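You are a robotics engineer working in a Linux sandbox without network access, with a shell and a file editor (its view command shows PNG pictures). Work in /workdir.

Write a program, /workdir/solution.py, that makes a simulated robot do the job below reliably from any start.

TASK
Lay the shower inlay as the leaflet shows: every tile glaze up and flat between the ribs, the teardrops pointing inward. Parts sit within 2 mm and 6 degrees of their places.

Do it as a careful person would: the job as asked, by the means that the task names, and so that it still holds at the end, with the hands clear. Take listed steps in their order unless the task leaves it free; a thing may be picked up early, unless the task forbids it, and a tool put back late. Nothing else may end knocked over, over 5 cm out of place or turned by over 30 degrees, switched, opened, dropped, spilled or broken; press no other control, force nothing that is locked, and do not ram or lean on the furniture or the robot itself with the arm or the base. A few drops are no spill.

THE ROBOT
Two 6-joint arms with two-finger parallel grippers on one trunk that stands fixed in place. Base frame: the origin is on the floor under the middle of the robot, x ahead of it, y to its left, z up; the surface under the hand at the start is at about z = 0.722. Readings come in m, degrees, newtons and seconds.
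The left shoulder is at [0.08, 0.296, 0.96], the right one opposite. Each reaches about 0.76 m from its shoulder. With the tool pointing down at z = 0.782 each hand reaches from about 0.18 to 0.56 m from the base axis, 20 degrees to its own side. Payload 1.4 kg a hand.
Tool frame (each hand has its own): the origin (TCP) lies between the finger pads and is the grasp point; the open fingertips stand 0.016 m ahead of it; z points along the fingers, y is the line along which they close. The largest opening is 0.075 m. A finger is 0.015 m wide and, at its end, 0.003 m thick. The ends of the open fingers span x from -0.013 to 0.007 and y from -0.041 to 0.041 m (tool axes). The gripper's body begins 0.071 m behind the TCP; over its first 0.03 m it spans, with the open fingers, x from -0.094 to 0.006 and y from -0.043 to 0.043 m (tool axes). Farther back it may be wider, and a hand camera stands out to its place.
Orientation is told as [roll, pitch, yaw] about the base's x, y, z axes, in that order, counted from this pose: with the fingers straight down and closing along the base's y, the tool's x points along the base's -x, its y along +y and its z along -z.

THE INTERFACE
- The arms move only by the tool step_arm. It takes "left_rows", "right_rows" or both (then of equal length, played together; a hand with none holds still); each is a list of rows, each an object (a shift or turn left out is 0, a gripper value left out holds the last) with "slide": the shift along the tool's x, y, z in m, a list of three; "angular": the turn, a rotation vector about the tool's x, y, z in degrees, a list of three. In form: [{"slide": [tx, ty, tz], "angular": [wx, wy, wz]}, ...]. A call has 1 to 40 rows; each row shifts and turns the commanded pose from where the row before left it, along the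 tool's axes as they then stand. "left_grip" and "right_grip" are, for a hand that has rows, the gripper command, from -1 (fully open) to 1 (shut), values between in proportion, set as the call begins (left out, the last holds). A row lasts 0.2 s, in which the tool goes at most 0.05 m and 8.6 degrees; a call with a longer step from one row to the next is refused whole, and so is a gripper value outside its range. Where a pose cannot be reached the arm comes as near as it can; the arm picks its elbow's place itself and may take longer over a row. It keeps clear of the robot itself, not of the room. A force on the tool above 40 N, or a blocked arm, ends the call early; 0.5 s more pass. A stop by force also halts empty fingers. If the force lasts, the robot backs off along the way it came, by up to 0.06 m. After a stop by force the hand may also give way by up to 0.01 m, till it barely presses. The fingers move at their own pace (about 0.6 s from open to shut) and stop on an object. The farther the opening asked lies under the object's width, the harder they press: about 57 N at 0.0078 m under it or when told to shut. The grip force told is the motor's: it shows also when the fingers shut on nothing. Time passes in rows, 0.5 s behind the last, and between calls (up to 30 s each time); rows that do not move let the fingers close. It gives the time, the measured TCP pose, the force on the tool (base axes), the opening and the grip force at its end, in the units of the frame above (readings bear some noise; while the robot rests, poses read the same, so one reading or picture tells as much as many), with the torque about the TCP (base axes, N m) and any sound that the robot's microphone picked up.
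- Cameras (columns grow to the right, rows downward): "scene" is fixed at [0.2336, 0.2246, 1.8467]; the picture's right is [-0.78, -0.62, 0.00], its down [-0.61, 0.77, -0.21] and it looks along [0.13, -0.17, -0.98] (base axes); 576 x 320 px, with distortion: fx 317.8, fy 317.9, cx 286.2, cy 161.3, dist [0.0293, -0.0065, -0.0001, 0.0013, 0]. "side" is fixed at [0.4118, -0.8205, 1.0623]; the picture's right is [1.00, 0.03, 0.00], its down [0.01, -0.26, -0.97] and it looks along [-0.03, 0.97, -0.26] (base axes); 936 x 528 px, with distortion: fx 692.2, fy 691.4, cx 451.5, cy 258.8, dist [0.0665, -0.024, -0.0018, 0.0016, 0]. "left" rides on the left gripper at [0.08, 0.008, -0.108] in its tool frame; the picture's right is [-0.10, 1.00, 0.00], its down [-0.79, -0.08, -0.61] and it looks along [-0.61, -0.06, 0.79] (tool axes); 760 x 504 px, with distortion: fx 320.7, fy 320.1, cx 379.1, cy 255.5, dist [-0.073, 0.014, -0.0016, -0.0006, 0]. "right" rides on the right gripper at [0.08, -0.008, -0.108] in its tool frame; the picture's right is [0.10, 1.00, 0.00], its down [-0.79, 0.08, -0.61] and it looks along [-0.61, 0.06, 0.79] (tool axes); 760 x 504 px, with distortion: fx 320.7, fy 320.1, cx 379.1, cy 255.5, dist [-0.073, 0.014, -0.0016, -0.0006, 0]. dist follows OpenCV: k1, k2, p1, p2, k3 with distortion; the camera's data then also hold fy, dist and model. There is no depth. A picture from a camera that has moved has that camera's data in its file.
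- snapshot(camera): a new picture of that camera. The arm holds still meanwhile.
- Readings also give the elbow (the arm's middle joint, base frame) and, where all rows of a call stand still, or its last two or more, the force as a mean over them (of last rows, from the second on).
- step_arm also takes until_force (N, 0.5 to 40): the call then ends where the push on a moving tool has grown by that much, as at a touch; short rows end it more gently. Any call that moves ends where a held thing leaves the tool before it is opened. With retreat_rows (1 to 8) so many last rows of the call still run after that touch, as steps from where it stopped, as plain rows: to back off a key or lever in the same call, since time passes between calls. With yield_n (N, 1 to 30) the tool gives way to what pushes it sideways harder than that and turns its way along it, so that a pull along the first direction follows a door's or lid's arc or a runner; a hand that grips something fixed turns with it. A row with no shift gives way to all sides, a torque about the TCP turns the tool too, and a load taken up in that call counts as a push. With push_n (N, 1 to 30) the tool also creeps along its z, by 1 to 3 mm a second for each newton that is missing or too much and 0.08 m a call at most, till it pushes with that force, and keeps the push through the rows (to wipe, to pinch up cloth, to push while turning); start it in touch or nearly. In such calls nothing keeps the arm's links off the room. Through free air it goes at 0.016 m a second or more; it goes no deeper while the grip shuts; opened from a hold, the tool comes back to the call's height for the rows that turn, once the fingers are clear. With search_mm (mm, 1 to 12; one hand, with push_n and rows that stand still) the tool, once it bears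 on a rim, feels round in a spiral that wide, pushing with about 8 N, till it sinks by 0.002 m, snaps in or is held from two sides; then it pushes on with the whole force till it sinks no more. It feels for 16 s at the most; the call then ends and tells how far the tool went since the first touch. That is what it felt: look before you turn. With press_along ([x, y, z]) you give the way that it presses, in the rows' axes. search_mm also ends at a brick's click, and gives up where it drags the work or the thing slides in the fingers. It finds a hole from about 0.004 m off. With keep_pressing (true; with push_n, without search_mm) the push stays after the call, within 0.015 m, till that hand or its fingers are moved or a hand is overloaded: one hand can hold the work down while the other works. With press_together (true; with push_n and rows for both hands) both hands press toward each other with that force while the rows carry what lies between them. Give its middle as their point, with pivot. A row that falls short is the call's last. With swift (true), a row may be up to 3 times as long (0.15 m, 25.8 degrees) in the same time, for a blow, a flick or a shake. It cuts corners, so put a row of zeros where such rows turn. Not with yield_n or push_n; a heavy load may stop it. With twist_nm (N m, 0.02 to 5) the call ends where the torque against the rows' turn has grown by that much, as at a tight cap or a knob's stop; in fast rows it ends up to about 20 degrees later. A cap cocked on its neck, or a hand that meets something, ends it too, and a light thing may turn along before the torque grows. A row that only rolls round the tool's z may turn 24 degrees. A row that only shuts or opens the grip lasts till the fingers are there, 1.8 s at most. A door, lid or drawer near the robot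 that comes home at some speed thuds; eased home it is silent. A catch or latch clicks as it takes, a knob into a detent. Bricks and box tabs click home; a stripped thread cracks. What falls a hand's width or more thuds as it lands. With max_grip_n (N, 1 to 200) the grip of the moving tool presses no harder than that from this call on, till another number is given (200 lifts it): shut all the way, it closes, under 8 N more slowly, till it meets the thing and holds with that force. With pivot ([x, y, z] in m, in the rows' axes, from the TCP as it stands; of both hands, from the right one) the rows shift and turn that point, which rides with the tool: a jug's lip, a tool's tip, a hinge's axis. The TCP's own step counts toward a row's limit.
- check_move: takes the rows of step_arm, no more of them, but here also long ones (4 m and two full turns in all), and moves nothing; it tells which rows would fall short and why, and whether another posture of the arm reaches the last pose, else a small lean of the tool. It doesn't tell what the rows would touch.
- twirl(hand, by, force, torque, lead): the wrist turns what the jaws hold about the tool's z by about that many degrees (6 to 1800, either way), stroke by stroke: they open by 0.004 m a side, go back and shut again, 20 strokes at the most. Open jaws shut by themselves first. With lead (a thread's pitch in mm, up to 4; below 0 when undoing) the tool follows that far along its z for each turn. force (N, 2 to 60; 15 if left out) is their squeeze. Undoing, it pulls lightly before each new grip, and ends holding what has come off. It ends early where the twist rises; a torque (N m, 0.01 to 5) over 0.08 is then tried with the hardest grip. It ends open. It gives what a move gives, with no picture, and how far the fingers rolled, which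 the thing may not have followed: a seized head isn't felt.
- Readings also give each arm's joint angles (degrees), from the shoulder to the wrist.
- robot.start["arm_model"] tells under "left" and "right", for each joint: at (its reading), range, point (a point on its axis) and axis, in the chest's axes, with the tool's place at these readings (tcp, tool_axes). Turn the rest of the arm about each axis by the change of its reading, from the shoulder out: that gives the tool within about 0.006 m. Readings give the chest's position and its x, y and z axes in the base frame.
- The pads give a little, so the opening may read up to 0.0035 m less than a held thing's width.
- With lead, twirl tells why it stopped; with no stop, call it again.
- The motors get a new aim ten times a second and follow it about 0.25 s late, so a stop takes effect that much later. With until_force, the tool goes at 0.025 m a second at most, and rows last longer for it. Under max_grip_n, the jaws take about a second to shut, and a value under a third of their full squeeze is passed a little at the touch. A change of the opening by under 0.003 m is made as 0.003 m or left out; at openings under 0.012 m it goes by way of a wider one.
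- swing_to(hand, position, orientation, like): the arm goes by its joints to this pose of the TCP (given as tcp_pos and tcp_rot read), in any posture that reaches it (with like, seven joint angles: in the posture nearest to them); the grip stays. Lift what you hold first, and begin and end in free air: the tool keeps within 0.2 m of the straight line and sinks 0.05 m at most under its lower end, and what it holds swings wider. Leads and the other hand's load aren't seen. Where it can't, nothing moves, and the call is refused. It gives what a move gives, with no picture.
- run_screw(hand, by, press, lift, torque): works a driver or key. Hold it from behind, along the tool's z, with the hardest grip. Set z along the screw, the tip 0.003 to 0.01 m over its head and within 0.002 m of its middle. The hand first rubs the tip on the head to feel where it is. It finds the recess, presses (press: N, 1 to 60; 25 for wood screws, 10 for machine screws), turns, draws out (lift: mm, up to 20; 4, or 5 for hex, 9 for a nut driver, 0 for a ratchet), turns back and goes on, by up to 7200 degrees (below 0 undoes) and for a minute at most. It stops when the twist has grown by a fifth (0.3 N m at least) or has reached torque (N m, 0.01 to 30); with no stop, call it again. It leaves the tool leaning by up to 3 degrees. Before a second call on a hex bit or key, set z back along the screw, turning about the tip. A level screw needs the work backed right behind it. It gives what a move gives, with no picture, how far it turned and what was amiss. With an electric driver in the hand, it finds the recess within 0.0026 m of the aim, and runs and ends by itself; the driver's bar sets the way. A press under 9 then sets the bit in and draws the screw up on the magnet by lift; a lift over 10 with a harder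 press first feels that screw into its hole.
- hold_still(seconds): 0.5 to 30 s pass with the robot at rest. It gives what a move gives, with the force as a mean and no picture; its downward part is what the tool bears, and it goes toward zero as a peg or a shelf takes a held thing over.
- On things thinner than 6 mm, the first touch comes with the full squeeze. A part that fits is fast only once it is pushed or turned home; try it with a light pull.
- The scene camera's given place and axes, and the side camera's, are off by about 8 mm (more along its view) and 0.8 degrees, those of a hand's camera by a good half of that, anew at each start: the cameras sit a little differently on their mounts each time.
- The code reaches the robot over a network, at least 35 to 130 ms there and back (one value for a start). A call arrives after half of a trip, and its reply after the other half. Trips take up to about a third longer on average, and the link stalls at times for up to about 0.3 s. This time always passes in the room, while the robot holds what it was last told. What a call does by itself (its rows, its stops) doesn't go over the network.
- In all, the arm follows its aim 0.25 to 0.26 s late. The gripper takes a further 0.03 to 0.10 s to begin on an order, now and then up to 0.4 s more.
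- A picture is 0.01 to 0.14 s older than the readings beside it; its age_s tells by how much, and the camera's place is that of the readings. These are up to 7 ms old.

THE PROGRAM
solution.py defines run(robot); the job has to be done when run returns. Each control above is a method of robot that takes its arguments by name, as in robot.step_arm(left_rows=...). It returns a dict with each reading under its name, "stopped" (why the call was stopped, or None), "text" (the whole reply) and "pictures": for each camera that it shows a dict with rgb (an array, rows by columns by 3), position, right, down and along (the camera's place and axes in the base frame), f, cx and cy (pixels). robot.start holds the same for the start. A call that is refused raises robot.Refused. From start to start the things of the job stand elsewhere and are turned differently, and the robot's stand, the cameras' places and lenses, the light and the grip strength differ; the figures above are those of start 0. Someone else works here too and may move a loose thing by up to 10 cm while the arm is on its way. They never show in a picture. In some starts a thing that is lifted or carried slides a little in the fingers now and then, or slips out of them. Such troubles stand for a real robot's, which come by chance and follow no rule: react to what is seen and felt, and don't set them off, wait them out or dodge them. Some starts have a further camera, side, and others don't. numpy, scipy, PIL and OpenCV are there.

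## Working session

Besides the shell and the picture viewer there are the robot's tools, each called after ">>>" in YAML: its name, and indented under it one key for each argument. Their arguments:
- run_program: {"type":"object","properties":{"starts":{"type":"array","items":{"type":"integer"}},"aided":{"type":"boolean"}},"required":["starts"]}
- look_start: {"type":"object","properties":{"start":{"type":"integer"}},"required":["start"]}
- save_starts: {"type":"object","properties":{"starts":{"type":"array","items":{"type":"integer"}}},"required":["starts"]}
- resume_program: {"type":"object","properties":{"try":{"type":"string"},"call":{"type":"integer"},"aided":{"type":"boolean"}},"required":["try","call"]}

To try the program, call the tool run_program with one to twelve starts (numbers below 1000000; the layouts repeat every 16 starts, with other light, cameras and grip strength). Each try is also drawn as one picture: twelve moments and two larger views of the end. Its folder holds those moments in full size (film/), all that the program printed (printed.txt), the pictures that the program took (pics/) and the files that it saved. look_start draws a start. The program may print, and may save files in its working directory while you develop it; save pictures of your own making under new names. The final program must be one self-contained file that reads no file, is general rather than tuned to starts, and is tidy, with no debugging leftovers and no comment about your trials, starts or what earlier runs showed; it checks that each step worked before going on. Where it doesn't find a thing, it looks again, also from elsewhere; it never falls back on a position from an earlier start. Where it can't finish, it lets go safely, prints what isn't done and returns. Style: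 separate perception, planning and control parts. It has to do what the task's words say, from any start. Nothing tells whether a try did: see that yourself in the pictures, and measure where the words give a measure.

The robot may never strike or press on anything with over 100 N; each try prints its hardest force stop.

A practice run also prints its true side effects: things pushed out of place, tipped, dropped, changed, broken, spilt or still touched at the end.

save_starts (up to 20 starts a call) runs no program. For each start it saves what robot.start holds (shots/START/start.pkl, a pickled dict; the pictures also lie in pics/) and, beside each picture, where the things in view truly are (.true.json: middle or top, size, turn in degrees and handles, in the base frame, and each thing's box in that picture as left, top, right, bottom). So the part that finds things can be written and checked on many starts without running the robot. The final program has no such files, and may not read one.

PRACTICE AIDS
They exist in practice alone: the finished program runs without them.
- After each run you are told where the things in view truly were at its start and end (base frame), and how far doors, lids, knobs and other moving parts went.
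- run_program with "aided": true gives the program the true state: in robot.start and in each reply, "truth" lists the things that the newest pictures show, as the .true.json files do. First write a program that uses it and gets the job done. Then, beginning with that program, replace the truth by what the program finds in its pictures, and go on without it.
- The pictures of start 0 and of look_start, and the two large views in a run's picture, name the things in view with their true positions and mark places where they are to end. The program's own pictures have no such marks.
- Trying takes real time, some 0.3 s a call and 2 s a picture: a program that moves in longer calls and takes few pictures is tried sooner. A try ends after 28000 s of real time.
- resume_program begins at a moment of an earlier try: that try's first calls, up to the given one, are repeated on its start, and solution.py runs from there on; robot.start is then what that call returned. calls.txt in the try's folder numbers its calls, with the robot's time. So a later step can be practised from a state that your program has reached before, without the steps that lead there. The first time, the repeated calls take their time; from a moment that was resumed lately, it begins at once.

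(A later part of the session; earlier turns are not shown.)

```bash
cd /workdir && cat src/65_plans.py
```

```text
# ======================================================================================
# Planning: grasps, transfers and drags
# ======================================================================================

DEPTHS = {"octagon": 5 * MM, "dot": 5 * MM, "strip": 6.5 * MM}
RELEASE = 5 * MM
LOWEST = 6 * MM
STRIP_ROLLS = np.array([0, 4, -4, 8, -8, 12, -12, 16, -16]) * DEG
# A fallen strip is let go tilted past its balance; this is its pose then, from the upright one.
RIGHTING = (shift(0, SIZES["strip"][1] / 2, MM) @ pose(attitude(0.0, 0.0, 57 * DEG))
            @ shift(0, SIZES["strip"][2] / 2))


def grasp_pose(shape, face, lean, offset, roll, opening, depth):
    """The hand in the tile's frame, with the part of the pads that touches centred on it."""
    _, width, height = SIZES[shape]
    bearing = depth * (1 / np.tan(max(21 * DEG + lean, 21 * DEG)) - np.tan(lean)) / 3
    bearing += 2 * MM * max(-lean / (21 * DEG), 0)
    sine, cosine = abs(np.sin(roll)), np.cos(roll)
    wanted = depth * (1 - cosine) + width / 2 * sine
    possible = (height - depth - (opening / 2 + 3 * MM) * sine - 1.2 * MM) / cosine
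    middle = flat(0, 0, 0, face * 2 * np.pi / SYMMETRY[shape]) @ shift(-offset - bearing, 0, height - depth)
    return middle @ pose(attitude(0.0, 0.0, roll)) @ pose(attitude(0.0, lean), (0, 0, -min(wanted, possible)))


class Grasps:
    """The ways to take a tile of one shape, by style, face and hold.

    The hold (lean and offset) lasts till the tile is set down. The style (roll, opening and
    depth) matters only for taking it, as the tile turns flush with the pads.
    """

    def __init__(self, shape):
        width, depth = SIZES[shape][1], DEPTHS[shape]
        if shape == "strip":
            offsets = np.array([45, 60, 75, 90]) * MM
            styles = [(roll * DEG, width + play * MM, depth, (roll / 14) ** 2 + (13 - play) / 10)
                      for roll in (0, 8, -8, 15, -15, 21, -21, 26, -26) for play in (13, 9)]
        else:
            offsets = [0.0]
            styles = [(0.0, width + play * MM, part * depth, (13 - play) / 12 + 5 * (1 - part))
                      for play in (13, 7) for part in (1, 0.65)]
        holds = list(itertools.product(np.arange(-15, 41, 5) * DEG, offsets))
        self.poses = np.array([[[grasp_pose(shape, face, *hold, *style[:3]) for hold in holds]
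                                for face in range(SYMMETRY[shape])] for style in styles])
        self.openings, self.style_costs = np.array(styles).T[[1, 3]]
        best, breadth = np.array((-5, 16) if shape == "strip" else (-12, 35)) * DEG
        self.hold_costs = np.array([((lean - best) / breadth) ** 2 + (offset / 0.08) ** 4
                                    for lean, offset in holds])


GRASPS = {shape: Grasps(shape) for shape in SIZES}


def settled_grip(hand_pose, tile, grasp):
    """The tile's pose in the hand once the pads have centred it and turned it flush."""
    face = attitude(angles_of(grasp)[0])[:, 1]
    grip = invert(hand_pose) @ tile.pose
    normal = grip[:3, :3] @ face
    spot = grasp[:3, 3] - face * (grasp[:3, 3] @ face)
    edges = apply(grip, [[*(spot + side * face * tile.width / 2)[:2], tile.height] for side in (-1, 1)])
    turn = Rotation.from_rotvec(np.cross(normal, (0, 1, 0)) / np.sqrt(normal[1])).as_matrix()
    grip = about(edges[edges[:, 2].argmin()], pose(turn)) @ grip
    grip[1, 3] = 0
    return grip


class Stage:
    """A pose on a tile's way down, and how near a point of the tile has to come to its place.

    The limits are in millimetres along, across, below and above, and in degrees of tilt and yaw.
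    The leeway is the height over the pose that will do once the hand rests on something.
    """

    def __init__(self, where, limits, point=(0, 0, 0), leeway=0.0):
        self.pose, self.point, self.leeway = where, shift(*point), leeway
        self.limits = np.array(limits) * [MM, MM, MM, MM, DEG, DEG]
        self.push = None

    def correction(self, where, slack, resting):
        """The change of pose that brings a tile nearer, or None if it is near enough."""
        here, limits = where @ self.point, self.limits * slack
        error = twist_between(here, self.pose @ self.point)
        axes = attitude(angles_of(self.pose)[0])
        miss = error[3:] @ axes * [np.isfinite(limits[0]), 1, 1]
        tilt, level = norm(error[:2]), -max(limits[3], self.leeway * resting) < miss[2] < limits[2]
        if level and norm(miss[:2] / limits[:2]) < 1 and tilt < limits[4] and abs(error[2]) < limits[5]:
            return None
        error[:2] *= tilt > 0.55 * self.limits[4]
        error[3:] = axes @ (miss * [1, 1, not level])
        error *= np.where(np.abs(error) > np.repeat((DEG, 2 * MM), 3), 0.95, 0.7)
        return displace(here, error) @ invert(here)


def strip_stages(hand, goal, tray):
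    """A strip's near end dips into the channel and is pushed home; then the strip comes level.

    The more slanting the camera's sight of that end is, the farther from the rim it dips in.
    """
    end = np.sign(invert(hand.grip)[0, 3])
    inward = np.sign((invert(goal) @ tray.pose)[1, 3])
    rolled = goal @ pose(attitude(0.0, 0.0, STRIP_ROLLS))
    margins = hand.margin(raised(rolled, 0.02) @ invert(hand.grip))
    roll = STRIP_ROLLS[np.argmax(np.minimum(margins, 7 * DEG))]
    tip = np.array([end * hand.load.length / 2, 0, 0])
    sight = (invert(hand.grip) @ hand.mount)[:3, 3] - tip
    gap = 4 + 4 * np.clip(end * sight[0] / sight[2], 0, 1)

    def stage(height, back, aside, pitch, limits):
        turn = about(tip, pose(attitude(0.0, -end * pitch * DEG) @ attitude(0.0, 0.0, roll)))
        lift = height * MM + hand.load.width / 2 * abs(np.sin(roll))
        where = goal @ shift(-end * back * MM, inward * aside * MM, lift) @ turn
        return Stage(where, limits, tip, RIM - 2.5 * MM - lift)

    stages = [stage(13, gap, 0.6, 4, (2, 1.0, 1.5, 3, 1.4, 0.4)),
              stage(3, gap, 0.2, 4, (2.5, 1.3, 2, 1.5, 1.4, 0.4)),
              stage(3, 0, 0, 3.5, (np.inf, 1.3, 3.5, 2.5, 1.6, 0.35)),
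              stage(1.6, 0, 0, 0, (np.inf, 1.3, 2.5, 1.6, 1.2, 0.5))]
    stages[2].push = end * (gap + 4) * MM * goal[:3, 0]
    return stages


def descent(hand, plan, world):
    """The stages by which the tile in a hand comes down to where it is let go."""
    tile = hand.load
    if plan.slot is None:
        return [Stage(raised(plan.goal, 1.5 * MM), (4, 4, 1.5, 1.5, 2.5, 4), leeway=6 * MM)]
    goal = turned_like(world.place_of(plan.slot), plan.goal, tile.symmetry)
    if tile.shape == "strip":
        return strip_stages(hand, goal, world.tray)
    heights = np.arange(LOWEST, 13 * MM, 0.25 * MM)
    hands = np.array([raised(goal, height) for height in heights]) @ invert(hand.grip)
    gaps = clearance(hands, hand_points(tile.width + RELEASE), world.obstacles())
    height = heights[np.argmax(np.minimum(gaps, 1.5 * MM))]
    return [Stage(raised(goal, 14 * MM), (1.5, 1.5, 2.5, 4, 1.8, 2)),
            Stage(raised(goal, height), (0.55, 0.55, 1.2, 2, 1.8, 1.2))]


def drag_spot(tile, along, direction):
    """Where to press on a tile so that it does not tip; a strip is drawn sideways by its back edge."""
    heading = direction @ tile.pose[:2, :2]
    if tile.shape != "strip":
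        return np.r_[heading * (tile.width / 2 - 14 * MM), tile.height]
    hooked = abs(heading[1]) > 0.3
    return np.array([along, -np.sign(heading[1]) * hooked * (tile.width / 2 + 3 * MM), tile.height])


def dragged(tile, spot, step):
    """Where a tile comes when a fingertip that rests at a spot on it takes a small step."""
    arm = tile.pose[:2, :2] @ spot[:2]
    turn = (arm[0] * step[1] - arm[1] * step[0]) / ((tile.length / 3.7) ** 2 + arm @ arm)
    return tile.twin(shift(*step) @ about(apply(tile.pose, spot), flat(0, 0, 0, turn)) @ tile.pose)


class Transfer:
    """A hand takes a tile by a grasp and sets it down at a goal, in a slot or on the table."""

    def __init__(self, cost=np.inf, hand=None, tile=None, grasp=None, opening=None, goal=None):
        self.cost, self.hand, self.tile = cost, hand, tile
        self.grasp, self.opening, self.goal = grasp, opening, goal
        self.slot = self.end = None


class Drag:
    """A hand presses its shut fingertips on a tile and draws it along a way."""

    def __init__(self, cost=np.inf, hand=None, tile=None, contact=None, way=None):
        self.cost, self.hand, self.tile = cost, hand, tile
        self.contact, self.way, self.press = contact, way, 4 * MM
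        self.slot, self.end = None, tile


def cheapest(plans):
    return min(plans, key=lambda plan: plan.cost, default=Transfer())


class Planner:
    """Chooses the next tile, the hand and the way, for the world as it is now."""

    EASY = 4.0
    DETOUR = 1.5

    def __init__(self, world, hands):
        self.world, self.hands = world, hands
        self.random = np.random.default_rng(0)
        self.whim = 0.0

    def choose(self, slots):
        """The next thing to do toward filling these slots; its cost is infinite if there is none."""
        for slot in self.world.having("perched"):
            plan = self.nudge(slot)
            if np.isfinite(plan.cost):
                return plan
        stray, kinds = self.world.stray(), [slot.kind for slot in slots if slot.state == "empty"]
        tiles = [stray] if stray else [tile for tile in self.world.loose if tile.kind in kinds]
        slots = [slot for slot in self.world.having("empty") if slot.kind in [tile.kind for tile in tiles]]
        if not slots:
            return Transfer()
        places = [self.places(slot.kind, self.world.place_of(slot), stray) for slot in slots]
        table = [[self.transfer(tile, picks, *place)
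                  if tile.kind == slot.kind and tile.kind in kinds and not tile.fallen
                  else Transfer() for slot, place in zip(slots, places)]
                 for tile, picks in zip(tiles, map(self.picks, tiles))]
        costs = np.array([[min(plan.cost, 50 + 50 * (tile.kind != slot.kind))
                           + 0.3 * norm(tile.middle() - self.world.place_of(slot)[:3, 3])
                           + 10 * min(slot.failures, 3)
                           for slot, plan in zip(slots, row)] for tile, row in zip(tiles, table)])
        pairs = sorted(zip(*linear_sum_assignment(costs)), key=lambda pair: costs[pair])
        for i, j in pairs:
            plan = table[i][j]
            plan.slot = slots[j]
            if plan.cost > self.EASY and tiles[i].kind == slots[j].kind:
                plan = cheapest([plan, self.drag(tiles[i], places[j]), self.restage(tiles[i], places[j])])
            if np.isfinite(plan.cost):
                return plan
        return self.shove(stray) if stray else self.make_room(tiles[pairs[0][0]])

    def pose_costs(self, hand, hands, opening, obstacles, room):
        """What it costs to work at each pose: infinite out of reach or too near an obstacle."""
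        costs = np.full(hands.shape[:-2], np.inf)
        chance = hand.arm.stretch(hands) < 0.03
        hands = hands[chance]
        if len(hands):
            readings = hand.calibration.to_read(hands)
            margin = np.minimum(hand.arm.margin(readings), hand.arm.margin(raised(readings, 0.04)) + 3 * DEG)
            gap, trunk = clearance(hands, hand_points(opening), obstacles), trunk_clearance(readings)
            cost = (np.maximum(1 - margin / (20 * DEG), 0) ** 2 * 1.5 + np.maximum(0.02 - trunk, 0) * 100
                    + np.maximum(room + 2 * MM - gap, 0) / (4 * MM)
                    + self.whim * self.random.random(len(hands)))
            fits = (margin > 3 * DEG) & (gap > room) & (trunk > 3 * MM)
            fits &= jut(hands) < np.maximum(self.world.farthest(), hands[:, 0, 3] + 0.03)
            costs[chance] = np.where(fits, cost, np.inf)
        return costs

    def picks(self, tile, but=None):
        """For each hand, by face and hold: the cost and the style of the best way to take a tile."""
        grasps, obstacles = GRASPS[tile.shape], self.world.obstacles(but or tile)
        results = []
        for hand in self.hands:
            costs = np.empty(grasps.poses.shape[:3])
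            for opening in set(grasps.openings):
                styles = grasps.openings == opening
                hands = tile.pose @ grasps.poses[styles]
                costs[styles] = self.pose_costs(hand, hands, opening, obstacles, 1.8 * MM)
            costs += grasps.style_costs[:, None, None] + norm(tile.pose[:2, 3] - hand.arm.base[:2])
            results.append((costs.min(0), costs.argmin(0)))
        return results

    def places(self, kind, goal, but=None):
        """The goal and, for each hand, by face and hold: the cost of setting a tile down there."""
        shape, in_tray = SHAPES[kind], goal[2, 3] > FLOOR - MM
        rolls = STRIP_ROLLS if shape == "strip" and in_tray else np.zeros(1)
        above = raised(goal, (LOWEST + 2 * MM) * in_tray) @ pose(attitude(0.0, 0.0, rolls))
        hands, obstacles = above[:, None, None] @ GRASPS[shape].poses[0], self.world.obstacles(but)
        extra = (rolls[:, None, None] / (8 * DEG)) ** 2 + GRASPS[shape].hold_costs * (1 if in_tray else 0.1)
        return goal, [(self.pose_costs(hand, hands, SIZES[shape][1] + RELEASE, obstacles, MM) + extra).min(0)
                      for hand in self.hands]

    def transfer(self, tile, picks, goal, places):
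        """The best way, over both hands and the turns at which the tile looks the same."""
        grasps, count, plans = GRASPS[tile.shape], SYMMETRY[tile.shape], []
        for turn in range(tile.symmetry):
            turned = goal @ flat(0, 0, 0, turn * 2 * np.pi / count)
            swing = abs(angles_of(invert(tile.pose) @ turned)[0])
            for hand, (taking, styles), setting in zip(self.hands, picks, places):
                total = taking + np.roll(setting, -turn, axis=0) + 0.2 * swing
                index = np.unravel_index(total.argmin(), total.shape)
                style = styles[index]
                plans.append(Transfer(total[index], hand, tile, grasps.poses[style][index],
                                      grasps.openings[style], turned))
        return cheapest(plans)

    def free_places(self, tile):
        """Poses on the table beside the tray where the tile would have room, the nearest first."""
        centre, others = self.world.tray.pose[:2, 3], self.world.obstacles(tile)
        offsets = itertools.product(np.arange(-0.08, 0.17, 0.03), np.arange(-0.54, 0.55, 0.03))
        for point in centre + sorted(offsets, key=lambda offset: norm(np.array(offset))):
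            for yaw in np.arange(8 if tile.shape == "strip" or tile.kind == "blue" else 1) * 45 * DEG:
                there = Tile(tile.kind, flat(*point, TABLE, yaw))
                outline = there.footprint()
                if (outline[:, 0].min() > centre[0] - 0.12 and np.abs(outline[:, 1]).max() < 0.56
                        and all(gap_between(outline, other) > 0.02 for other, _ in others)):
                    yield there

    def restage(self, tile, place, away_from=None):
        """Carry a tile to a free place from which it is easier to lay."""
        picks, plans = self.picks(tile), []
        if min(costs.min() for costs, _ in picks) == np.inf:
            return Transfer()
        spots = (there for there in self.free_places(tile)
                 if away_from is None or gap_between(there.footprint(), away_from.footprint()) > 0.08)
        for there in itertools.islice(spots, 240):
            goal = there.pose @ RIGHTING if tile.fallen else there.pose
            plan = self.transfer(tile, picks, *self.places(tile.kind, goal, tile))
            if np.isfinite(plan.cost):
                then = self.transfer(there, self.picks(there, tile), *place).cost
                plan.cost += self.DETOUR + (then if tile.on_table() and not tile.fallen else min(then, 20))
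                plan.end = there
                plans.append(plan)
            if len(plans) == 40:
                break
        return cheapest(plans)

    def aside(self, hand):
        """Set the tile in a hand down on the nearest free place that the hand reaches well."""
        tile, obstacles, plans = hand.load, self.world.obstacles(), []
        turns = pose(attitude(np.arange(8 if tile.shape != "strip" else 1) * 45 * DEG))
        for there in itertools.islice(self.free_places(tile), 400):
            goals = there.pose @ turns
            hands = raised(goals, MM) @ invert(hand.grip)
            costs = self.pose_costs(hand, hands, tile.width + RELEASE, obstacles, MM)
            goal = goals[costs.argmin()]
            plans.append(Transfer(costs.min() + 3 * norm((goal - tile.pose)[:2, 3]), hand, tile, goal=goal))
            plans[-1].end = tile.twin(goal)
        return cheapest(plans)

    def make_room(self, stuck):
        """Carry off the nearest neighbour of a tile that can be neither taken nor dragged."""
        others = [tile for tile in self.world.loose if tile is not stuck]
        for tile in sorted(others, key=lambda tile: gap_between(tile.footprint(), stuck.footprint()))[:4]:
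            slots = [slot for slot in self.world.slots if slot.kind == tile.kind]
            slot = min(slots, key=lambda slot: slot.state != "empty")
            plan = self.restage(tile, self.places(tile.kind, self.world.place_of(slot)), stuck)
            if np.isfinite(plan.cost):
                return plan
        return Transfer()

    def contact(self, tile, spot, way):
        """The best drag with the fingertips at this spot of a tile, by the hand's poses alone."""
        yaws, leans, rolls = np.array(list(itertools.product(
            range(-105, 106, 15), range(-10, 31, 10), (0, 15, -15, 30, -30, 40, -40, 48, -48, 55, -55)))).T * DEG
        point, obstacles, plans = apply(tile.pose, spot), self.world.obstacles(tile), []
        for hand in self.hands:
            out = point[:2] - hand.arm.base[:2]
            turns = attitude(np.arctan2(out[1], out[0]) + yaws, leans, rolls)
            lowest = np.outer(-np.sign(rolls), [0, 2.7 * MM, 0])
            hands = pose(turns, point - np.einsum("nij,nj->ni", turns, lowest))
            costs = (leans ** 2 + rolls ** 2) * 1.5 + 0.1 * np.abs(yaws) + norm(out)
            for there in (hands, shift(*way) @ hands):
                costs += self.pose_costs(hand, raised(there, 4 * MM), 0, obstacles, 2 * MM) / 2
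            plans.append(Drag(costs.min(), hand, tile, hands[costs.argmin()], way))
        return cheapest(plans)

    def nudge(self, slot):
        """Draw a tile that has come to rest on a rib into its pocket, by a spot that has far to go."""
        tile = slot.tile
        spots = circle(0.2, 16) * [tile.length, tile.width]
        points = carry_outline(tile.pose, spots)
        ways = carry_outline(self.world.place_of(slot), spots) - points
        best = np.argmax(norm(ways) - 0.2 * ((points - tile.pose[:2, 3]) * unit(ways)).sum(1))
        plan = self.contact(tile, np.r_[spots[best], tile.height], ways[best] + 2 * MM * unit(ways[best]))
        plan.slot, plan.press = slot, (2.5 + slot.nudges) * MM
        return plan

    def shove(self, tile):
        """Draw a tile that cannot be taken where it lies onto what it leans on."""
        plans = []
        for direction in circle(1, 12):
            spot = np.r_[-0.15 * tile.width * direction @ tile.pose[:2, :2], tile.height]
            plan = self.contact(tile, spot, 0.02 * direction)
            plan.cost += 8 * direction @ tile.pose[:2, 2] + self.random.random()
            plans.append(plan)
        return cheapest(plans)

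    def shortfall(self, tile):
        """By about how far a tile lies beyond an easy grasp."""
        spots = apply(tile.pose, np.outer(np.linspace(-1, 1, 5) * (tile.length - tile.width) / 3, (1, 0, 0)))
        outs = np.array([spots[:, :2] - hand.arm.base[:2] for hand in self.hands])
        return (norm(outs) - 0.56 - 0.04 * np.abs(unit(outs) @ tile.pose[:2, 0])).min()

    def slides(self, tile, spot, direction):
        """The ways that a tile can be dragged in this direction, each with where it ends."""
        centre = self.world.tray.pose[0, 3]
        others = [(other, min(gap_between(tile.footprint(), other), 6 * MM))
                  for other, _ in self.world.obstacles(tile)]
        start, ends = tile.footprint(), []
        for count in range(1, 10):
            tile = dragged(tile, spot, 0.01 * direction)
            outline = tile.footprint()
            if (outline[:, 0].min() < min(start[:, 0].min(), centre - 0.12)
                    or outline[:, 0].max() > max(start[:, 0].max() + 0.012, centre + 0.22)
                    or np.abs(outline[:, 1]).max() > max(np.abs(start[:, 1]).max(), 0.47)
                    or any(gap_between(outline, other) < least for other, least in others)):
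                break
            ends.append((0.01 * count * direction, tile))
        return ends[::-2]

    def drag(self, tile, place):
        """Drag a tile to where it is easier to take, or at least nearer."""
        options, now = [], self.shortfall(tile)
        alongs = np.array([-100, -55, 0, 55, 100]) * MM if tile.shape == "strip" else [0]
        for along, direction in itertools.product(alongs if tile.on_table() else [], circle(1, 12)):
            spot = drag_spot(tile, along, direction)
            for way, there in self.slides(tile, spot, direction):
                if self.shortfall(there) < max(now - 8 * MM, 0):
                    options.append((self.shortfall(there), spot, way, there))
        plans = []
        for short, spot, way, there in sorted(options, key=lambda option: option[0])[:80]:
            plan = self.contact(tile, spot, way)
            if np.isfinite(plan.cost):
                plan.end, then = there, self.transfer(there, self.picks(there, tile), *place).cost
                plan.cost = (2 * self.DETOUR + 0.3 * plan.cost + 5 * norm(way)
                             + min(then, 20 + 100 * max(short, 0)))
                plan.press += 3 * MM * (abs(spot[1]) > tile.width / 2)
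                plans.append(plan)
        return cheapest(plans)

    def viewpoint(self, hand, point, distance, yaw, lean=0.0):
        return viewpoint(hand, point, distance, yaw, lean, self.world.farthest())

    def lookout(self):
        """A hand and a pose that show the part of the table that is known least."""
        point = self.world.least_known()
        hand = min(self.hands, key=lambda hand: norm(point[:2] - hand.arm.base[:2]) + 0.08 * hand.parked)
        out = point[:2] - hand.arm.base[:2]
        yaw = np.arctan2(out[1], out[0]) + self.random.uniform(-70, 70) * DEG
        distance = self.random.uniform(0.2, 0.26) if self.world.handled else 0.29
        return hand, self.viewpoint(hand, point, distance, yaw, -5 * DEG)
```

```bash
cd /workdir && cat src/70_hand.py src/80_skills.py src/90_job.py
```

```text
# ======================================================================================
# Control: one hand
# ======================================================================================

class Hand:
    """Moves a hand to true poses, works its fingers and takes its pictures."""

    SHORT = ("out of reach", "would meet")

    def __init__(self, robot, side):
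        self.robot, self.side = robot, side
        self.sign = 1 if side == "left" else -1
        self.arm = Arm(robot.start, side)
        self.wait()
        self.aim = self.reading()
        self.calibration = Calibration(self.arm, self.aim)
        self.mount = self.nominal_mount = invert(self.aim) @ camera_pose(self._picture())
        self.load = self.grip = None
        self.parked = self.grip_seen = False
        self.free_lag = 0.0

    def _read(self, name):
        return self.reply[f"{self.side}_{name}"]

    def reading(self):
        turn = Rotation.from_euler("xyz", self._read("tcp_rot"), degrees=True).as_matrix()
        return pose(turn @ HAND_IN_TOOL[:3, :3], self._read("tcp_pos")) @ HAND_IN_TOOL

    def opening(self):
        return self._read("gripper_width")

    def holds(self, tile):
        return abs(self.opening() - tile.width + MM) < 3.8 * MM

    def where(self):
        return self.calibration.true(self.calibration.reading)

    def lag(self):
        """The way from the commanded position to where the hand has stayed."""
        return (self.calibration.reading - self.aim)[:3, 3]

    def rests(self, depth=3 * MM):
        return self.lag()[2] > self.free_lag + depth

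    def blocked(self):
        return bool(self.reply.get("stopped")) or self.rests(6 * MM) or norm(self.lag()[:2]) > 10 * MM

    def margin(self, hands):
        return self.arm.margin(self.calibration.to_read(hands))

    def _play(self, aims, **options):
        """Run the commanded pose through these poses; False if the call ended early."""
        for first in range(0, len(aims), 40):
            chain = np.array([self.aim, *aims[first:first + 40]]) @ invert(HAND_IN_TOOL)
            rows = [{"slide": step[:3, 3].tolist(),
                     "angular": Rotation.from_matrix(step[:3, :3]).as_rotvec(degrees=True).tolist()}
                    for step in invert(chain[:-1]) @ chain[1:]]
            try:
                self.reply = self.robot.step_arm(**{self.side + "_rows": rows}, **options)
            except self.robot.Refused as refusal:
                raise Trouble(f"a move was refused: {refusal}") from refusal
            self.calibration.moved(self.reading())
            if self.reply["stopped"] or any(words in self.reply["text"] for words in self.SHORT):
                self.aim = self.reading()
                return False
            self.aim = chain[-1] @ HAND_IN_TOOL
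        return True

    def move(self, *waypoints, pace=0.035, **options):
        """Go through true poses, at most pace metres a row."""
        legs = zip((self.where(), *waypoints), waypoints)
        path = [aim for leg in legs for aim in route(self, *leg, pace)]
        lag = twist_between(self.calibration.reading, self.aim)
        fade = np.minimum(np.arange(1, len(path) + 1) / 2, 1)
        aims = [displace(aim, lag * (1 - part)) for aim, part in zip(path, fade)]
        stretched = self.arm.joints(aims[-1])[2] < 30 * DEG
        arrived = self._play(aims + aims[-1:] * (6 if stretched else 1), **options)
        self.parked, self.free_lag = False, self.lag()[2]
        return arrived

    def adjust(self, twist, rest=0, **options):
        """Add a small twist to the commanded pose, which keeps what the joints lag behind it."""
        rows = int(max(norm(twist[3:]) / (4 * MM), norm(twist[:3]) / (2 * DEG))) + 1
        aims = [self.arm.nearest(displace(self.aim, twist * (k + 1) / rows)) for k in range(rows)]
        return self._play(aims + aims[-1:] * rest, **options)

    def glide(self, way):
        """Shift the hand slowly, keeping whatever it presses with."""
        start, end = self.calibration.to_read(np.array([self.where(), shift(*way) @ self.where()]))
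        return self.adjust(twist_between(start, end), rest=2)

    def push(self, way):
        """Glide this way, and on till the hand stays behind its aim as it does against a stop."""
        self.glide(way)
        for _ in range(3):
            if self.lag() @ unit(way) > -3 * MM:
                self.glide(2.5 * MM * unit(way))

    def set_opening(self, opening, **options):
        grip = float(np.clip(1 - 2 * opening / WIDEST, -1, 1))
        return self._play([self.aim], **{self.side + "_grip": grip}, **options)

    def wait(self):
        self.reply = self.robot.hold_still(seconds=1.5)

    def clock(self):
        return self.reply["t"]

    def _picture(self):
        return self.robot.snapshot(camera=self.side)["pictures"][self.side]

    def view(self):
        picture = self._picture()
        self.calibration.moved(camera_pose(picture) @ invert(self.nominal_mount))
        return View(picture, self.where(), self.calibration.uncertainty(), self.mount, self.opening())


# ======================================================================================
# Control: taking, setting down and dragging tiles
# ======================================================================================

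class Worker:
    """The skills of the two hands, each steered by its camera."""

    SQUEEZE = {"octagon": 25, "dot": 20, "strip": 45}
    CRUISE = TABLE + 50 * MM

    def __init__(self, world, hands):
        self.world, self.hands = world, hands

    def active(self):
        return min(self.hands, key=lambda hand: hand.parked)

    def park(self, hand):
        if not hand.parked:
            self.cross(hand, flat(0.33, hand.sign * 0.44, 0.90, hand.sign * 0.3))
            hand.parked = True

    def travel(self, hand, *stops, pace=0.035):
        for other in self.hands:
            if other is not hand:
                self.park(other)
        self.cross(hand, *stops, pace=pace)

    def cross(self, hand, *stops, pace=0.035):
        """Rise clear of the tiles, cross over and come down."""
        level = self.CRUISE + 0.015 * bool(hand.load and hand.load.shape == "strip")
        way = [hand.where(), *stops]
        way = [raised(where, max(level - where[2, 3], 0)) for where in way] + [stops[-1]]
        way = [end for start, end in zip([hand.where()] + way, way) if norm(twist_between(start, end)) > 2 * MM]
        if way and not hand.move(*way, pace=pace):
            raise Trouble(f"the {hand.side} hand did not get there")

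    def approach(self, hand, tile, where):
        """Come above a pose given in the tile's frame, and find the tile there anew."""
        self.travel(hand, raised(tile.pose @ where, 45 * MM))
        self.world.look(hand, search=True)
        if tile in self.world.laid():
            return tile
        found = self.world.nearest(tile, 12 * MM)
        if found is None or found.score < 0.55:
            self.world.lose(found or tile)
            raise Trouble("the tile is not where it was")
        found.pose = turned_like(found.pose, tile.pose, tile.symmetry)
        if abs(angles_of(invert(found.pose) @ tile.pose)[0]) > 10 * DEG:
            raise Trouble("the tile has turned")
        return found

    def close_in(self, hand, tile, where, tolerance):
        """Bring the hand to a pose given in the tile's frame, picture by picture."""
        for attempt in range(6):
            view = self.world.look(hand)
            if tile in self.world.loose and tile.score < 0.45:
                raise Trouble("the tile is not where it was")
            error = twist_between(view.hand, tile.pose @ where)
            slack = 1 + 0.15 * attempt
            if (norm(error[3:5]) < tolerance * slack and abs(error[5]) < 1.0 * MM * slack
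                    and norm(error[:3]) < 1.8 * DEG * slack or attempt == 5 or hand.blocked()):
                break
            hand.adjust(error * (1 if norm(error[3:]) > 3 * MM else 0.7), rest=1)
        if norm(error[3:5]) > 6 * MM or abs(error[5]) > 4.5 * MM:
            raise Trouble("the fingers did not come to the tile")

    def take(self, plan):
        hand = plan.hand
        hand.set_opening(plan.opening)
        tile = self.approach(hand, plan.tile, plan.grasp)
        grasp = tile.pose @ plan.grasp
        hand.move(raised(grasp, tile.top() - grasp[2, 3] + 6 * MM), pace=0.02)
        self.close_in(hand, tile, plan.grasp, 1.8 * MM)
        hand.set_opening(0, max_grip_n=self.SQUEEZE[tile.shape])
        self.world.handled.add(tile.kind)
        if not hand.holds(tile):
            if hand.opening() < 3 * MM and tile.shape == "dot" and tile.on_table():
                self.world.mirages.append(tile.middle())
            hand.set_opening(plan.opening)
            self.world.lose(tile)
            raise Trouble("the fingers missed the tile")
        self.world.loose.remove(tile)
        hand.load, hand.grip = tile, settled_grip(hand.where(), tile, plan.grasp)
        tile.in_hand, tile.spread, hand.grip_seen = True, None, False

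    def watch_load(self, hand):
        """Look at the tile in the fingers; True if the hand's pose is known from the picture."""
        view = self.world.look(hand)
        if not hand.holds(hand.load):
            raise Trouble("the tile has left the fingers")
        return view.sure

    def steer(self, hand, stage, by_sight):
        """Bring the held tile to a stage of its way down, picture by picture."""
        if stage.push is not None:
            hand.push(stage.push)
            self.watch_load(hand)
        for attempt in range(11):
            change = stage.correction(hand.load.pose, 1 + 0.06 * attempt, hand.rests())
            if change is None or attempt == 10 or hand.blocked():
                return change is None or not by_sight
            where = hand.load.pose @ invert(hand.grip)
            hand.adjust(twist_between(where, change @ where), rest=1)
            if not self.watch_load(hand) and by_sight:
                return False

    def set_down(self, plan):
        hand, tile, by_sight = plan.hand, plan.hand.load, plan.slot is not None
        above = raised(descent(hand, plan, self.world)[0].pose, 10 * MM) @ invert(hand.grip)
        inward = (self.world.tray.pose - hand.where())[:2, 3]
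        detour = [shift(*0.7 * inward) @ hand.where()] * int(tile.shape == "strip" and inward[0] < -0.12)
        self.travel(hand, *detour, above, pace=0.025)
        if not ((self.watch_load(hand) or not by_sight)
                and all(self.steer(hand, stage, by_sight) for stage in descent(hand, plan, self.world))):
            hand.move(raised(hand.where(), 14 * MM), pace=0.01)
            raise Trouble("the tile did not come to its place")
        self.open_and_rise(hand)

    def open_and_rise(self, hand):
        """Let go, and draw the fingers back, upward and along their pads."""
        hand.set_opening(hand.load.width + RELEASE)
        hand.load, where = None, hand.where()
        back = unit(np.array([0, 0, 1]) - where[2, 1] * where[:3, 1])
        hand.move(shift(*35 * MM * back) @ where, pace=0.015)

    def let_go(self, hand):
        """After a mishap: lower whatever is still held till it touches, and come clear."""
        if hand.load:
            if hand.opening() > 5 * MM:
                hand.adjust(np.r_[0, 0, 0, 0, 0, TABLE - hand.where()[2, 3]], until_force=8)
            self.world.suspect(apply(hand.where(), hand.grip[:3, 3]), 0.05, 5)
            self.open_and_rise(hand)

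    def drag(self, plan):
        hand = plan.hand
        hand.set_opening(0, max_grip_n=10)
        where = invert(plan.tile.pose) @ plan.contact
        tile = self.approach(hand, plan.tile, where)
        hover = invert(tile.pose) @ raised(tile.pose @ where, 4 * MM)
        hand.move(raised(tile.pose @ hover, 4 * MM), pace=0.02)
        self.close_in(hand, tile, hover, 1.2 * MM)
        self.world.handled.add(tile.kind)
        gap = (hand.where() - tile.pose @ where)[2, 3]
        hand.glide([0, 0, -gap - plan.press])
        hand.glide([*(plan.way + 8 * MM * unit(plan.way)), 0])
        hand.glide([*-6 * MM * unit(plan.way) * (tile.shape == "strip"), plan.press + 8 * MM])
        hand.move(raised(hand.where(), 30 * MM), pace=0.015)
        return tile


# ======================================================================================
# The job
# ======================================================================================

class Job:
    """Works through the leaflet, one checked action at a time."""

    SECONDS = 5000

    def __init__(self, robot):
        self.hands = [Hand(robot, side) for side in ("left", "right")]
        self.world = World()
        self.planner = Planner(self.world, self.hands)
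        self.worker = Worker(self.world, self.hands)

    def go_to_see(self, hand, point, distance, yaw, lean=0):
        self.worker.travel(hand, self.planner.viewpoint(hand, point, distance, yaw * DEG, lean * DEG))

    def measure_mount(self, hand):
        """Find the camera's seat on its hand from the fingers, against other backgrounds if need be."""
        self.worker.park(hand)
        results = []
        while len(results) < 3 and all(score < 0.6 for _, score in results):
            if results:
                hand.move(shift(0.04, -hand.sign * 0.06, -0.02) @ hand.where())
            views = []
            for opening in (WIDEST, 28 * MM):
                hand.set_opening(opening)
                views.append(hand.view())
            results.append(find_mount(views))
        hand.mount, _ = max(results, key=lambda result: result[1])
        hand.set_opening(0, max_grip_n=10)

    def find_tray(self, hand):
        known = [] if self.world.tray is None else [self.world.tray.pose[:2, 3]] * 2
        points = known + [(0.44, 0.05), (0.44, 0.2), (0.44, -0.12), (0.55, 0.05), (0.33, 0.05)] * 2
        for point, yaw in zip(points, itertools.cycle((-60, -20, -85))):
            with suppress(Trouble):
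                self.go_to_see(hand, np.r_[point, FLOOR], 0.3, hand.sign * yaw)
                if self.world.find_tray(hand):
                    return
        raise Trouble("the tray was not found")

    def keep_tray(self, hand):
        if self.world.tray_lost:
            self.world.tray_lost = False
            self.find_tray(hand)

    def prepare(self):
        """Measure each camera's seat, and each arm's errors against the tray; then find the tiles."""
        for hand in self.hands:
            self.measure_mount(hand)
        for hand in self.hands:
            self.find_tray(hand)
            for yaw, lean in ((-100, 0), (0, 15)):
                with suppress(Trouble):
                    self.go_to_see(hand, self.world.tray.pose[:3, 3], 0.2, hand.sign * yaw, lean)
                    self.world.look(hand, search=True)
        self.search(24)

    def search(self, looks):
        """Look round, each time from elsewhere, till every tile is accounted for."""
        for _ in range(looks):
            if self.world.missing():
                with suppress(Trouble):
                    hand, where = self.planner.lookout()
                    self.keep_tray(hand)
                    self.worker.travel(hand, where)
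                    self.world.look(hand, search=True)

    def carry(self, plan):
        """Take a tile and set it down; if it will not go where it should, put it aside."""
        hand = plan.hand
        self.worker.take(plan)
        for attempt in range(5):
            try:
                self.keep_tray(hand)
                self.worker.set_down(plan)
                return plan
            except Trouble:
                hand.wait()
                if attempt == 4 or not hand.load or not hand.holds(hand.load):
                    raise
            if attempt >= 2:
                if plan.slot:
                    plan.slot.failures += 1
                plan = min((self.planner.aside(hand), plan), key=lambda plan: not np.isfinite(plan.cost))

    def act(self, plan):
        if isinstance(plan, Transfer):
            plan = self.carry(plan)
        elif plan.slot:
            plan.slot.nudges += 1
            plan.slot.state = "unsure"
            self.worker.drag(plan)
        else:
            self.world.lose(self.worker.drag(plan))
        if plan.slot:
            plan.slot.nudges *= isinstance(plan, Drag)
            self.check(plan.hand, plan.slot, (0, 100, -100))
        else:
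            self.world.suspect(plan.end.middle(), 0.05, 3)
            self.world.look(plan.hand, search=True)

    def check(self, hand, slot, turns):
        """See whether a tile sits in its slot; unless that is plain, turn the hand and look again."""
        self.world.expect(slot)
        seating = Seating(slot.kind, slot.tile.pose, self.world.bodies())
        for turn in turns:
            if turn:
                self.go_to_see(hand, slot.tile.middle(), 0.19, angles_of(hand.where())[0] / DEG + turn)
            seating.weigh(self.world.look(hand))
            if seating.is_plain():
                break
        self.world.judge(slot, seating)

    def advance(self, step):
        self.keep_tray(self.worker.active())
        for slot in self.world.having("unsure"):
            self.check(self.worker.active(), slot, (30, 100, -100))
        self.search(6)
        if not all(slot.state == "seated" for slot in step):
            plan = self.planner.choose(step)
            if not np.isfinite(plan.cost):
                raise Trouble("no tile can be had")
            self.act(plan)

    def complete(self, step):
        failures = 0
        while failures < 10 and self.has_time() and not all(slot.state == "seated" for slot in step):
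            self.planner.whim = 0.7 * failures
            try:
                self.advance(step)
                failures = 0
            except Trouble:
                failures += 1
                self.let_go()

    def inspect(self):
        """Look over the whole inlay from two sides, and mark the tiles that need a closer look."""
        hand, slots = self.worker.active(), self.world.having("seated")
        seatings = [Seating(slot.kind, slot.tile.pose, self.world.bodies()) for slot in slots]
        for yaw in (-90, 0):
            self.go_to_see(hand, self.world.tray.pose[:3, 3], 0.21, hand.sign * yaw)
            view = self.world.look(hand)
            for seating in seatings:
                seating.weigh(view)
        for slot, seating in zip(slots, seatings):
            if not seating.is_there() or seating.perched(-0.05):
                slot.state = "unsure"

    def has_time(self):
        return max(hand.clock() for hand in self.hands) < self.SECONDS

    def let_go(self):
        for hand in self.hands:
            with suppress(Trouble):
                self.worker.let_go(hand)

    def work(self):
        self.prepare()
        for step in self.world.steps:
            self.complete(step)
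        with suppress(Trouble):
            self.inspect()
        for step in self.world.steps:
            self.complete(step)

    def finish(self):
        """Leave the hands empty and clear, and tell what is not done."""
        self.let_go()
        for hand in self.hands:
            with suppress(Trouble):
                self.worker.park(hand)
        undone = [slot for slot in self.world.slots if slot.state != "seated"]
        for slot in undone:
            print(f"Not done: {slot} ({slot.state}).")
        if not undone:
            print("The inlay is laid.")


def run(robot):
    job = Job(robot)
    try:
        job.work()
    except Trouble as trouble:
        print(f"Stopped: {trouble}.")
    finally:
        job.finish()
```

```bash
cd /workdir && cat src/50_kinematics.py src/60_paths.py
```

```text
# ======================================================================================
# Planning: the arm's kinematics and its errors
# ======================================================================================

HAND_IN_TOOL = pose(np.diag([-1.0, 1, -1]), (5 * MM, 0, 15.9 * MM))
BEAM = np.array([0.16, 0.428, 0.855])


class Arm:
    """Closed-form kinematics of one arm, for the hand's poses as the robot reads them."""

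    LOW = np.array([-140, -80, 12, -86, -80, -116]) * DEG
    HIGH = np.array([140, 112, 157, 86, 80, 116]) * DEG
    BEND = 13.76 * DEG

    def __init__(self, start, side):
        model = start["arm_model"][side]
        points, axes = np.array(model["point"]), np.array(model["tool_axes"])
        self.base = points[0] * [1, 1, 0] + start["chest position"]
        self.offset = norm((points[1] - points[0])[:2])
        wrist = points[6] + axes[2] * ((points[5] - points[6]) @ axes[2])
        self.links = norm(np.diff([points[1], points[3], points[4], wrist], axis=0))
        self.wrist = apply(invert(HAND_IN_TOOL), axes @ (wrist - model["tcp"]))

    def _plane(self, hands):
        """The arm's heading, and in its plane the hand's turn, its pitch and the forearm's end."""
        turn, last = hands[..., :3, :3], self.links[2]
        wrist = hands[..., :3, 3] + turn @ self.wrist - self.base
        heading = np.arctan2(wrist[..., 1], wrist[..., 0])
        turn = attitude(-heading) @ turn
        pitch = np.arctan2(-turn[..., 0, 2], -turn[..., 2, 2]) % (2 * np.pi)
        out = norm(wrist[..., :2]) - self.offset - last * np.sin(pitch)
        return heading, turn, pitch, out, wrist[..., 2] - last * np.cos(pitch)

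    def stretch(self, hands):
        """By how far a pose lies beyond the straight arm."""
        return np.hypot(*self._plane(hands)[3:]) - self.links[:2].sum()

    def joints(self, hands):
        """Heading, shoulder, elbow, and the wrist's pitch, sway and roll."""
        upper, fore, _ = self.links
        heading, turn, pitch, out, up = self._plane(hands)
        cosine = (out ** 2 + up ** 2 - upper ** 2 - fore ** 2) / (2 * upper * fore)
        elbow = np.arccos(np.clip(cosine, -1, 1))
        shoulder = np.arctan2(out, up) - np.arctan2(fore * np.sin(elbow), upper + fore * np.cos(elbow))
        level = np.cos(pitch)[..., None] * turn[..., 0, :] - np.sin(pitch)[..., None] * turn[..., 2, :]
        return np.stack([heading, shoulder, elbow, pitch - shoulder - elbow - self.BEND,
                         np.arcsin(np.clip(-turn[..., 1, 2], -1, 1)),
                         np.arctan2(level[..., 1], -level[..., 0])], -1)

    def hands(self, joints):
        heading, shoulder, elbow, pitch, sway, roll = np.moveaxis(joints, -1, 0)
        angles = np.stack([shoulder, shoulder + elbow, shoulder + elbow + pitch + self.BEND], -1)
        out, up = self.offset + np.sin(angles) @ self.links, np.cos(angles) @ self.links
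        wrist = self.base + np.stack([out * np.cos(heading), out * np.sin(heading), up], -1)
        turn = attitude(heading, np.pi - angles[..., 2]) @ attitude(0.0, 0.0, sway) @ attitude(roll)
        return pose(turn, wrist - turn @ self.wrist)

    def nearest(self, hands, margin=0.0, bend=0.0):
        """The poses that come of keeping every joint this far from its limits, and the elbow bent."""
        joints = self.joints(hands)
        low, high = self.LOW + margin, self.HIGH - margin
        low = np.where(np.arange(6) == 2, np.maximum(low, bend), low)
        joints += (np.clip(joints, low, high) - joints)[..., 2:3] * [0, -0.5, 1, -0.5, 0, 0]
        return self.hands(np.clip(joints, low, high))

    def margin(self, hands):
        """How far the tightest joint is from its limit; below zero the pose is out of reach."""
        joints = self.joints(hands)
        return np.minimum(joints - self.LOW, self.HIGH - joints).min(-1)

    def error_basis(self, hands):
        """How each error of the arm twists the hand, and each error's usual size.

        The errors are the base's and the hand's misplacement and, for each joint, an offset,
        a sag under gravity, a wave over its turn and its play. The last twelve are short-lived.
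        """
        joints = self.joints(hands)
        heading, shoulder, elbow, pitch = np.moveaxis(joints[..., :4], -1, 0)
        tip, turn = hands[..., :3, 3], hands[..., :3, :3]
        facing = attitude(heading)
        out, side, up = np.moveaxis(facing, -1, 0)

        def along(angle):
            return out * np.sin(angle)[..., None] + up * np.cos(angle)[..., None]

        def hinge(axis, point):
            return np.concatenate([axis, np.cross(axis, tip - point)], -1)

        def slide(axis):
            return np.concatenate([0 * axis, axis], -1)

        last = shoulder + elbow + pitch + self.BEND
        points = [self.base + 0 * tip, self.base + self.offset * out]
        for length, angle in zip(self.links, (shoulder, shoulder + elbow, last)):
            points.append(points[-1] + length * along(angle))
        points.append(points[-1])
        axes = [up, side, side, side, along(last + np.pi / 2), turn[..., 2]]
        hinges = [hinge(axis, point) for axis, point in zip(axes, points)]
        masses = [(1.3, (points[1] + points[2]) / 2), (1.0, (points[2] + points[3]) / 2),
                  (0.85, (points[3] + points[4]) / 2), (0.7, tip + turn @ [0.035, 0, 0.105])]
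        world = [axis + 0 * tip for axis in np.eye(3)]
        columns = [(hinge(axis, self.base), size) for axis, size in zip(world, (0.008, 0.008, 0.03))]
        columns += [(slide(axis), size) for axis, size in zip(world, (0.02, 0.02, 0.004))]
        for axis in np.moveaxis(turn, -1, 0):
            columns += [(hinge(axis, tip), 0.006), (slide(axis), 0.0015)]
        for k, (twist, size) in enumerate(zip(hinges, (0.02, 0.02, 0.02, 0.045, 0.035, 0.035))):
            columns += [(twist, size)] + [(twist * wave(joints[..., k, None]), 0.008)
                                          for wave in (np.sin, np.cos)]
            if 0 < k < 5:
                load = sum(9.8 * mass * np.cross(centre - points[k], axes[k])[..., 2]
                           for mass, centre in masses[k - 1:])
                columns.append((twist * load[..., None], 0.003 if k < 3 else 0.01))
        columns += zip(hinges, np.array([0.1, 0.04, 0.05, 0.08, 0.08, 0.12]) * DEG)
        columns += [(hinge(axis, tip), 0.1 * DEG) for axis in world]
        columns += [(slide(axis), 0.45 * MM) for axis in world]
        return np.stack([twist for twist, _ in columns], -1), np.array([size for _, size in columns])


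class Calibration:
    """A Kalman filter that learns where the hand truly is for a pose that the robot reads."""

    def __init__(self, arm, reading):
        self.arm, self.reading = arm, reading
        self.sizes = arm.error_basis(reading)[1]
        self.errors = np.zeros(len(self.sizes))
        self.covariance = np.diag(self.sizes ** 2)

    def moved(self, reading):
        travel = np.abs(self.arm.joints(reading) - self.arm.joints(self.reading))
        distance = norm(twist_between(self.reading, reading) * [0.15, 0.15, 0.15, 1, 1, 1])
        kept = np.ones(len(self.errors))
        kept[-12:-6] = np.exp(-travel / (0.6 * DEG) - distance / 0.05)
        kept[-6:] = 0.97 * np.exp(-distance / 0.08)
        self.errors *= kept
        self.covariance = self.covariance * np.outer(kept, kept) + np.diag((1 - kept ** 2) * self.sizes ** 2)
        self.reading = reading

    def _twists(self, readings):
        return self.arm.error_basis(readings)[0] @ self.errors

    def true(self, reading):
        return displace(reading, self._twists(reading))

    def uncertainty(self):
        basis = self.arm.error_basis(self.reading)[0]
        return basis @ self.covariance @ basis.T

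    def to_read(self, hands):
        """The poses to ask for so that the hand truly comes to these."""
        readings = hands
        for _ in range(2):
            twists = self._twists(readings)
            back = Rotation.from_rotvec(-twists[..., :3].reshape(-1, 3)).as_matrix()
            readings = pose(back.reshape(hands.shape[:-2] + (3, 3)) @ hands[..., :3, :3],
                            hands[..., :3, 3] - twists[..., 3:])
        return readings

    def learn(self, view):
        """Take in a view's fitted pose, whose fit began from this filter's forecast."""
        basis = self.arm.error_basis(self.reading)[0]
        forecast = basis @ self.covariance @ basis.T
        gain = self.covariance @ basis.T @ np.linalg.inv(forecast)
        self.errors += gain @ (twist_between(self.reading, view.hand) - basis @ self.errors)
        self.covariance -= gain @ (forecast - view.covariance) @ gain.T
        self.covariance = (self.covariance + self.covariance.T) / 2


# ======================================================================================
# Planning: ways and viewpoints
# ======================================================================================

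def polar(hand, where):
    """A pose as heading, distance and height of the fingertips, and yaw, lean and roll."""
    out = where[:2, 3] - hand.arm.base[:2]
    heading = np.arctan2(out[1], out[0])
    yaw, lean, roll = angles_of(where)
    return np.array([heading, norm(out), where[2, 3], wrap(yaw - heading), lean, roll])


def from_polar(hand, values):
    heading, distance, height, yaw, lean, roll = np.moveaxis(np.asarray(values), -1, 0)
    x, y = hand.arm.base[:2]
    position = np.stack([x + distance * np.cos(heading), y + distance * np.sin(heading), height], -1)
    return pose(attitude(heading + yaw, lean, roll), position)


def route(hand, start, end, pace):
    """Poses to ask for on a way round the shoulder, drawn in where the arm would not reach."""
    first, last = polar(hand, start), polar(hand, end)
    part = np.linspace(0, 1, 41)[:, None]
    path = hand.calibration.to_read(from_polar(hand, first + part * (last - first)))
    room = trunk_clearance(path)
    path[:, 0, 3] += np.maximum(np.minimum(np.interp(part[:, 0], (0, 1), room[[0, -1]]), 0.02) - room, 0)
    margins = np.clip(hand.arm.margin(path[[0, -1]]), 0, 6 * DEG)
    bulge = 25 * DEG * np.sin(np.pi * part) * min(norm((end - start)[:2, 3]) / 0.2, 1)
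    bend = np.minimum(np.interp(part, (0, 1), hand.arm.joints(path[[0, -1]])[:, 2]) + bulge, 45 * DEG)
    path = hand.arm.nearest(path, np.interp(part, (0, 1), margins), bend)
    steps = np.array([twist_between(*pair) for pair in zip(path, path[1:])])
    swing = np.abs(np.diff(hand.arm.joints(path)[:, :4], axis=0)).max(1)
    rows = np.max([norm(steps[:, 3:]) / pace, norm(steps[:, :3]) / (7.5 * DEG), swing / (5 * DEG)], axis=0)
    length = np.r_[0, np.cumsum(rows)]
    count = int(1.5 * length[-1]) + 2
    time = np.arange(1, count + 1) / count
    index = np.interp(time * time * (3 - 2 * time) * length[-1], length, np.arange(41))
    whole = np.minimum(index.astype(int), 39)
    return [displace(path[k], steps[k] * (i - k)) for i, k in zip(index, whole)]


def viewpoint(hand, point, distance, yaw, lean, farthest):
    """A pose within reach, near this yaw and lean, that shows the point clear of the fingers."""
    options = np.array(list(itertools.product(
        np.arange(-180, 180, 15), np.arange(-20, 51, 10), np.arange(-30, 31, 10)))) * DEG
    turns = attitude(yaw + options[:, 0], *options[:, 1:].T)
    gaze = np.array([np.sin(15 * DEG), 0, -np.cos(15 * DEG)])
    hands = pose(turns, point - turns @ (hand.mount[:3, 3] + distance * gaze))
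    hands[:, 0, 3] -= np.maximum(jut(hands) - farthest, 0)
    sights = point - (hands @ hand.mount)[:, :3, 3]
    slant, astray = (np.arccos(np.minimum((unit(sights) * way).sum(1), 1)) for way in ((0, 0, -1), turns @ gaze))
    readings = hand.calibration.to_read(hands)
    cost = slant + astray + 0.25 * np.abs(options[:, 0]) + 0.8 * np.abs(options[:, 1] - lean)
    cost += 30 * np.maximum(8 * DEG - hand.arm.margin(readings), 0)
    cost += 100 * np.maximum(TABLE + 0.05 - hands[:, 2, 3], 0)
    cost += 100 * np.maximum(0.015 - trunk_clearance(readings), 0)
    return hands[cost.argmin()]


def trunk_clearance(readings):
    """How far the balls round the gripper and its camera stay from the beam that bears the arms."""
    balls = np.array([[-79, 0, 137, 26], [28, 0, 78, 70], [83, 34, 77, 34], [83, -34, 77, 34]]) * MM
    centres = balls[:, :3] @ readings[..., :3, :3].swapaxes(-1, -2) + readings[..., None, :3, 3]
    beyond = np.abs(centres) - BEAM
    return (norm(np.maximum(beyond, 0)) + np.minimum(beyond.max(-1), 0) - balls[:, 3]).min(-1)


def hand_points(opening):
    """Points on the outside of the fingers, and on the lower corners of the body and camera."""
    finger = np.array([[-1.3, 2.7, 0], [0, 0, 0], [6.5, 3, 2.5], [13, 0, 5], [13, 3.5, 5],
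                       [-1.3, 4.4, 10], [8, 4.4, 10], [17.5, 4.4, 10], [17.5, 0, 10],
                       [-1.3, 6, 20], [12, 6, 20], [26.5, 6, 20], [-1.3, 7.6, 29],
                       [34.5, 7.6, 29], [49.5, 14, 46], [-1.5, 23, 66]]) * MM + [0, opening / 2, 0]
    body = np.array([[-1, 43, 85], [50, 43, 85], [99, 43, 85], [99, 0, 85],
                     [-92, 25, 108], [-92, 0, 108]]) * MM
    half = np.r_[finger, body]
    return np.r_[half, half * [1, -1, 1]]


def clearance(hands, points, obstacles):
    """The least distance, roughly, from these points of each hand to the table or an obstacle."""
    points = points @ hands[..., :3, :3].swapaxes(-1, -2) + hands[..., None, :3, 3]
    least = points[..., 2] - TABLE + MM
    low = least < 0.06
    near, gaps = points[low], least[low]
    first, last = near[:, :2].min(0, initial=9) - 0.01, near[:, :2].max(0, initial=-9) + 0.01
    for outline, top in obstacles:
        if (outline.max(0) > first).all() and (outline.min(0) < last).all():
            gaps = np.minimum(gaps, np.maximum(-depth_inside(outline, near[:, :2]), near[:, 2] - top))
    least[low] = gaps
    return least.min(-1)


def jut(hands):
    """How far ahead the gripper comes, measured along the slope of the leaflet behind the tiles."""
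    parts = np.array([[0, 0, 0], [99, 43, 85], [99, -43, 85], [0, 43, 85], [0, -43, 85], [-92, 0, 108]]) * MM
    points = parts @ hands[..., :3, :3].swapaxes(-1, -2) + hands[..., None, :3, 3]
    return (points[..., 0] - 0.55 * (points[..., 2] - TABLE)).max(-1)
```

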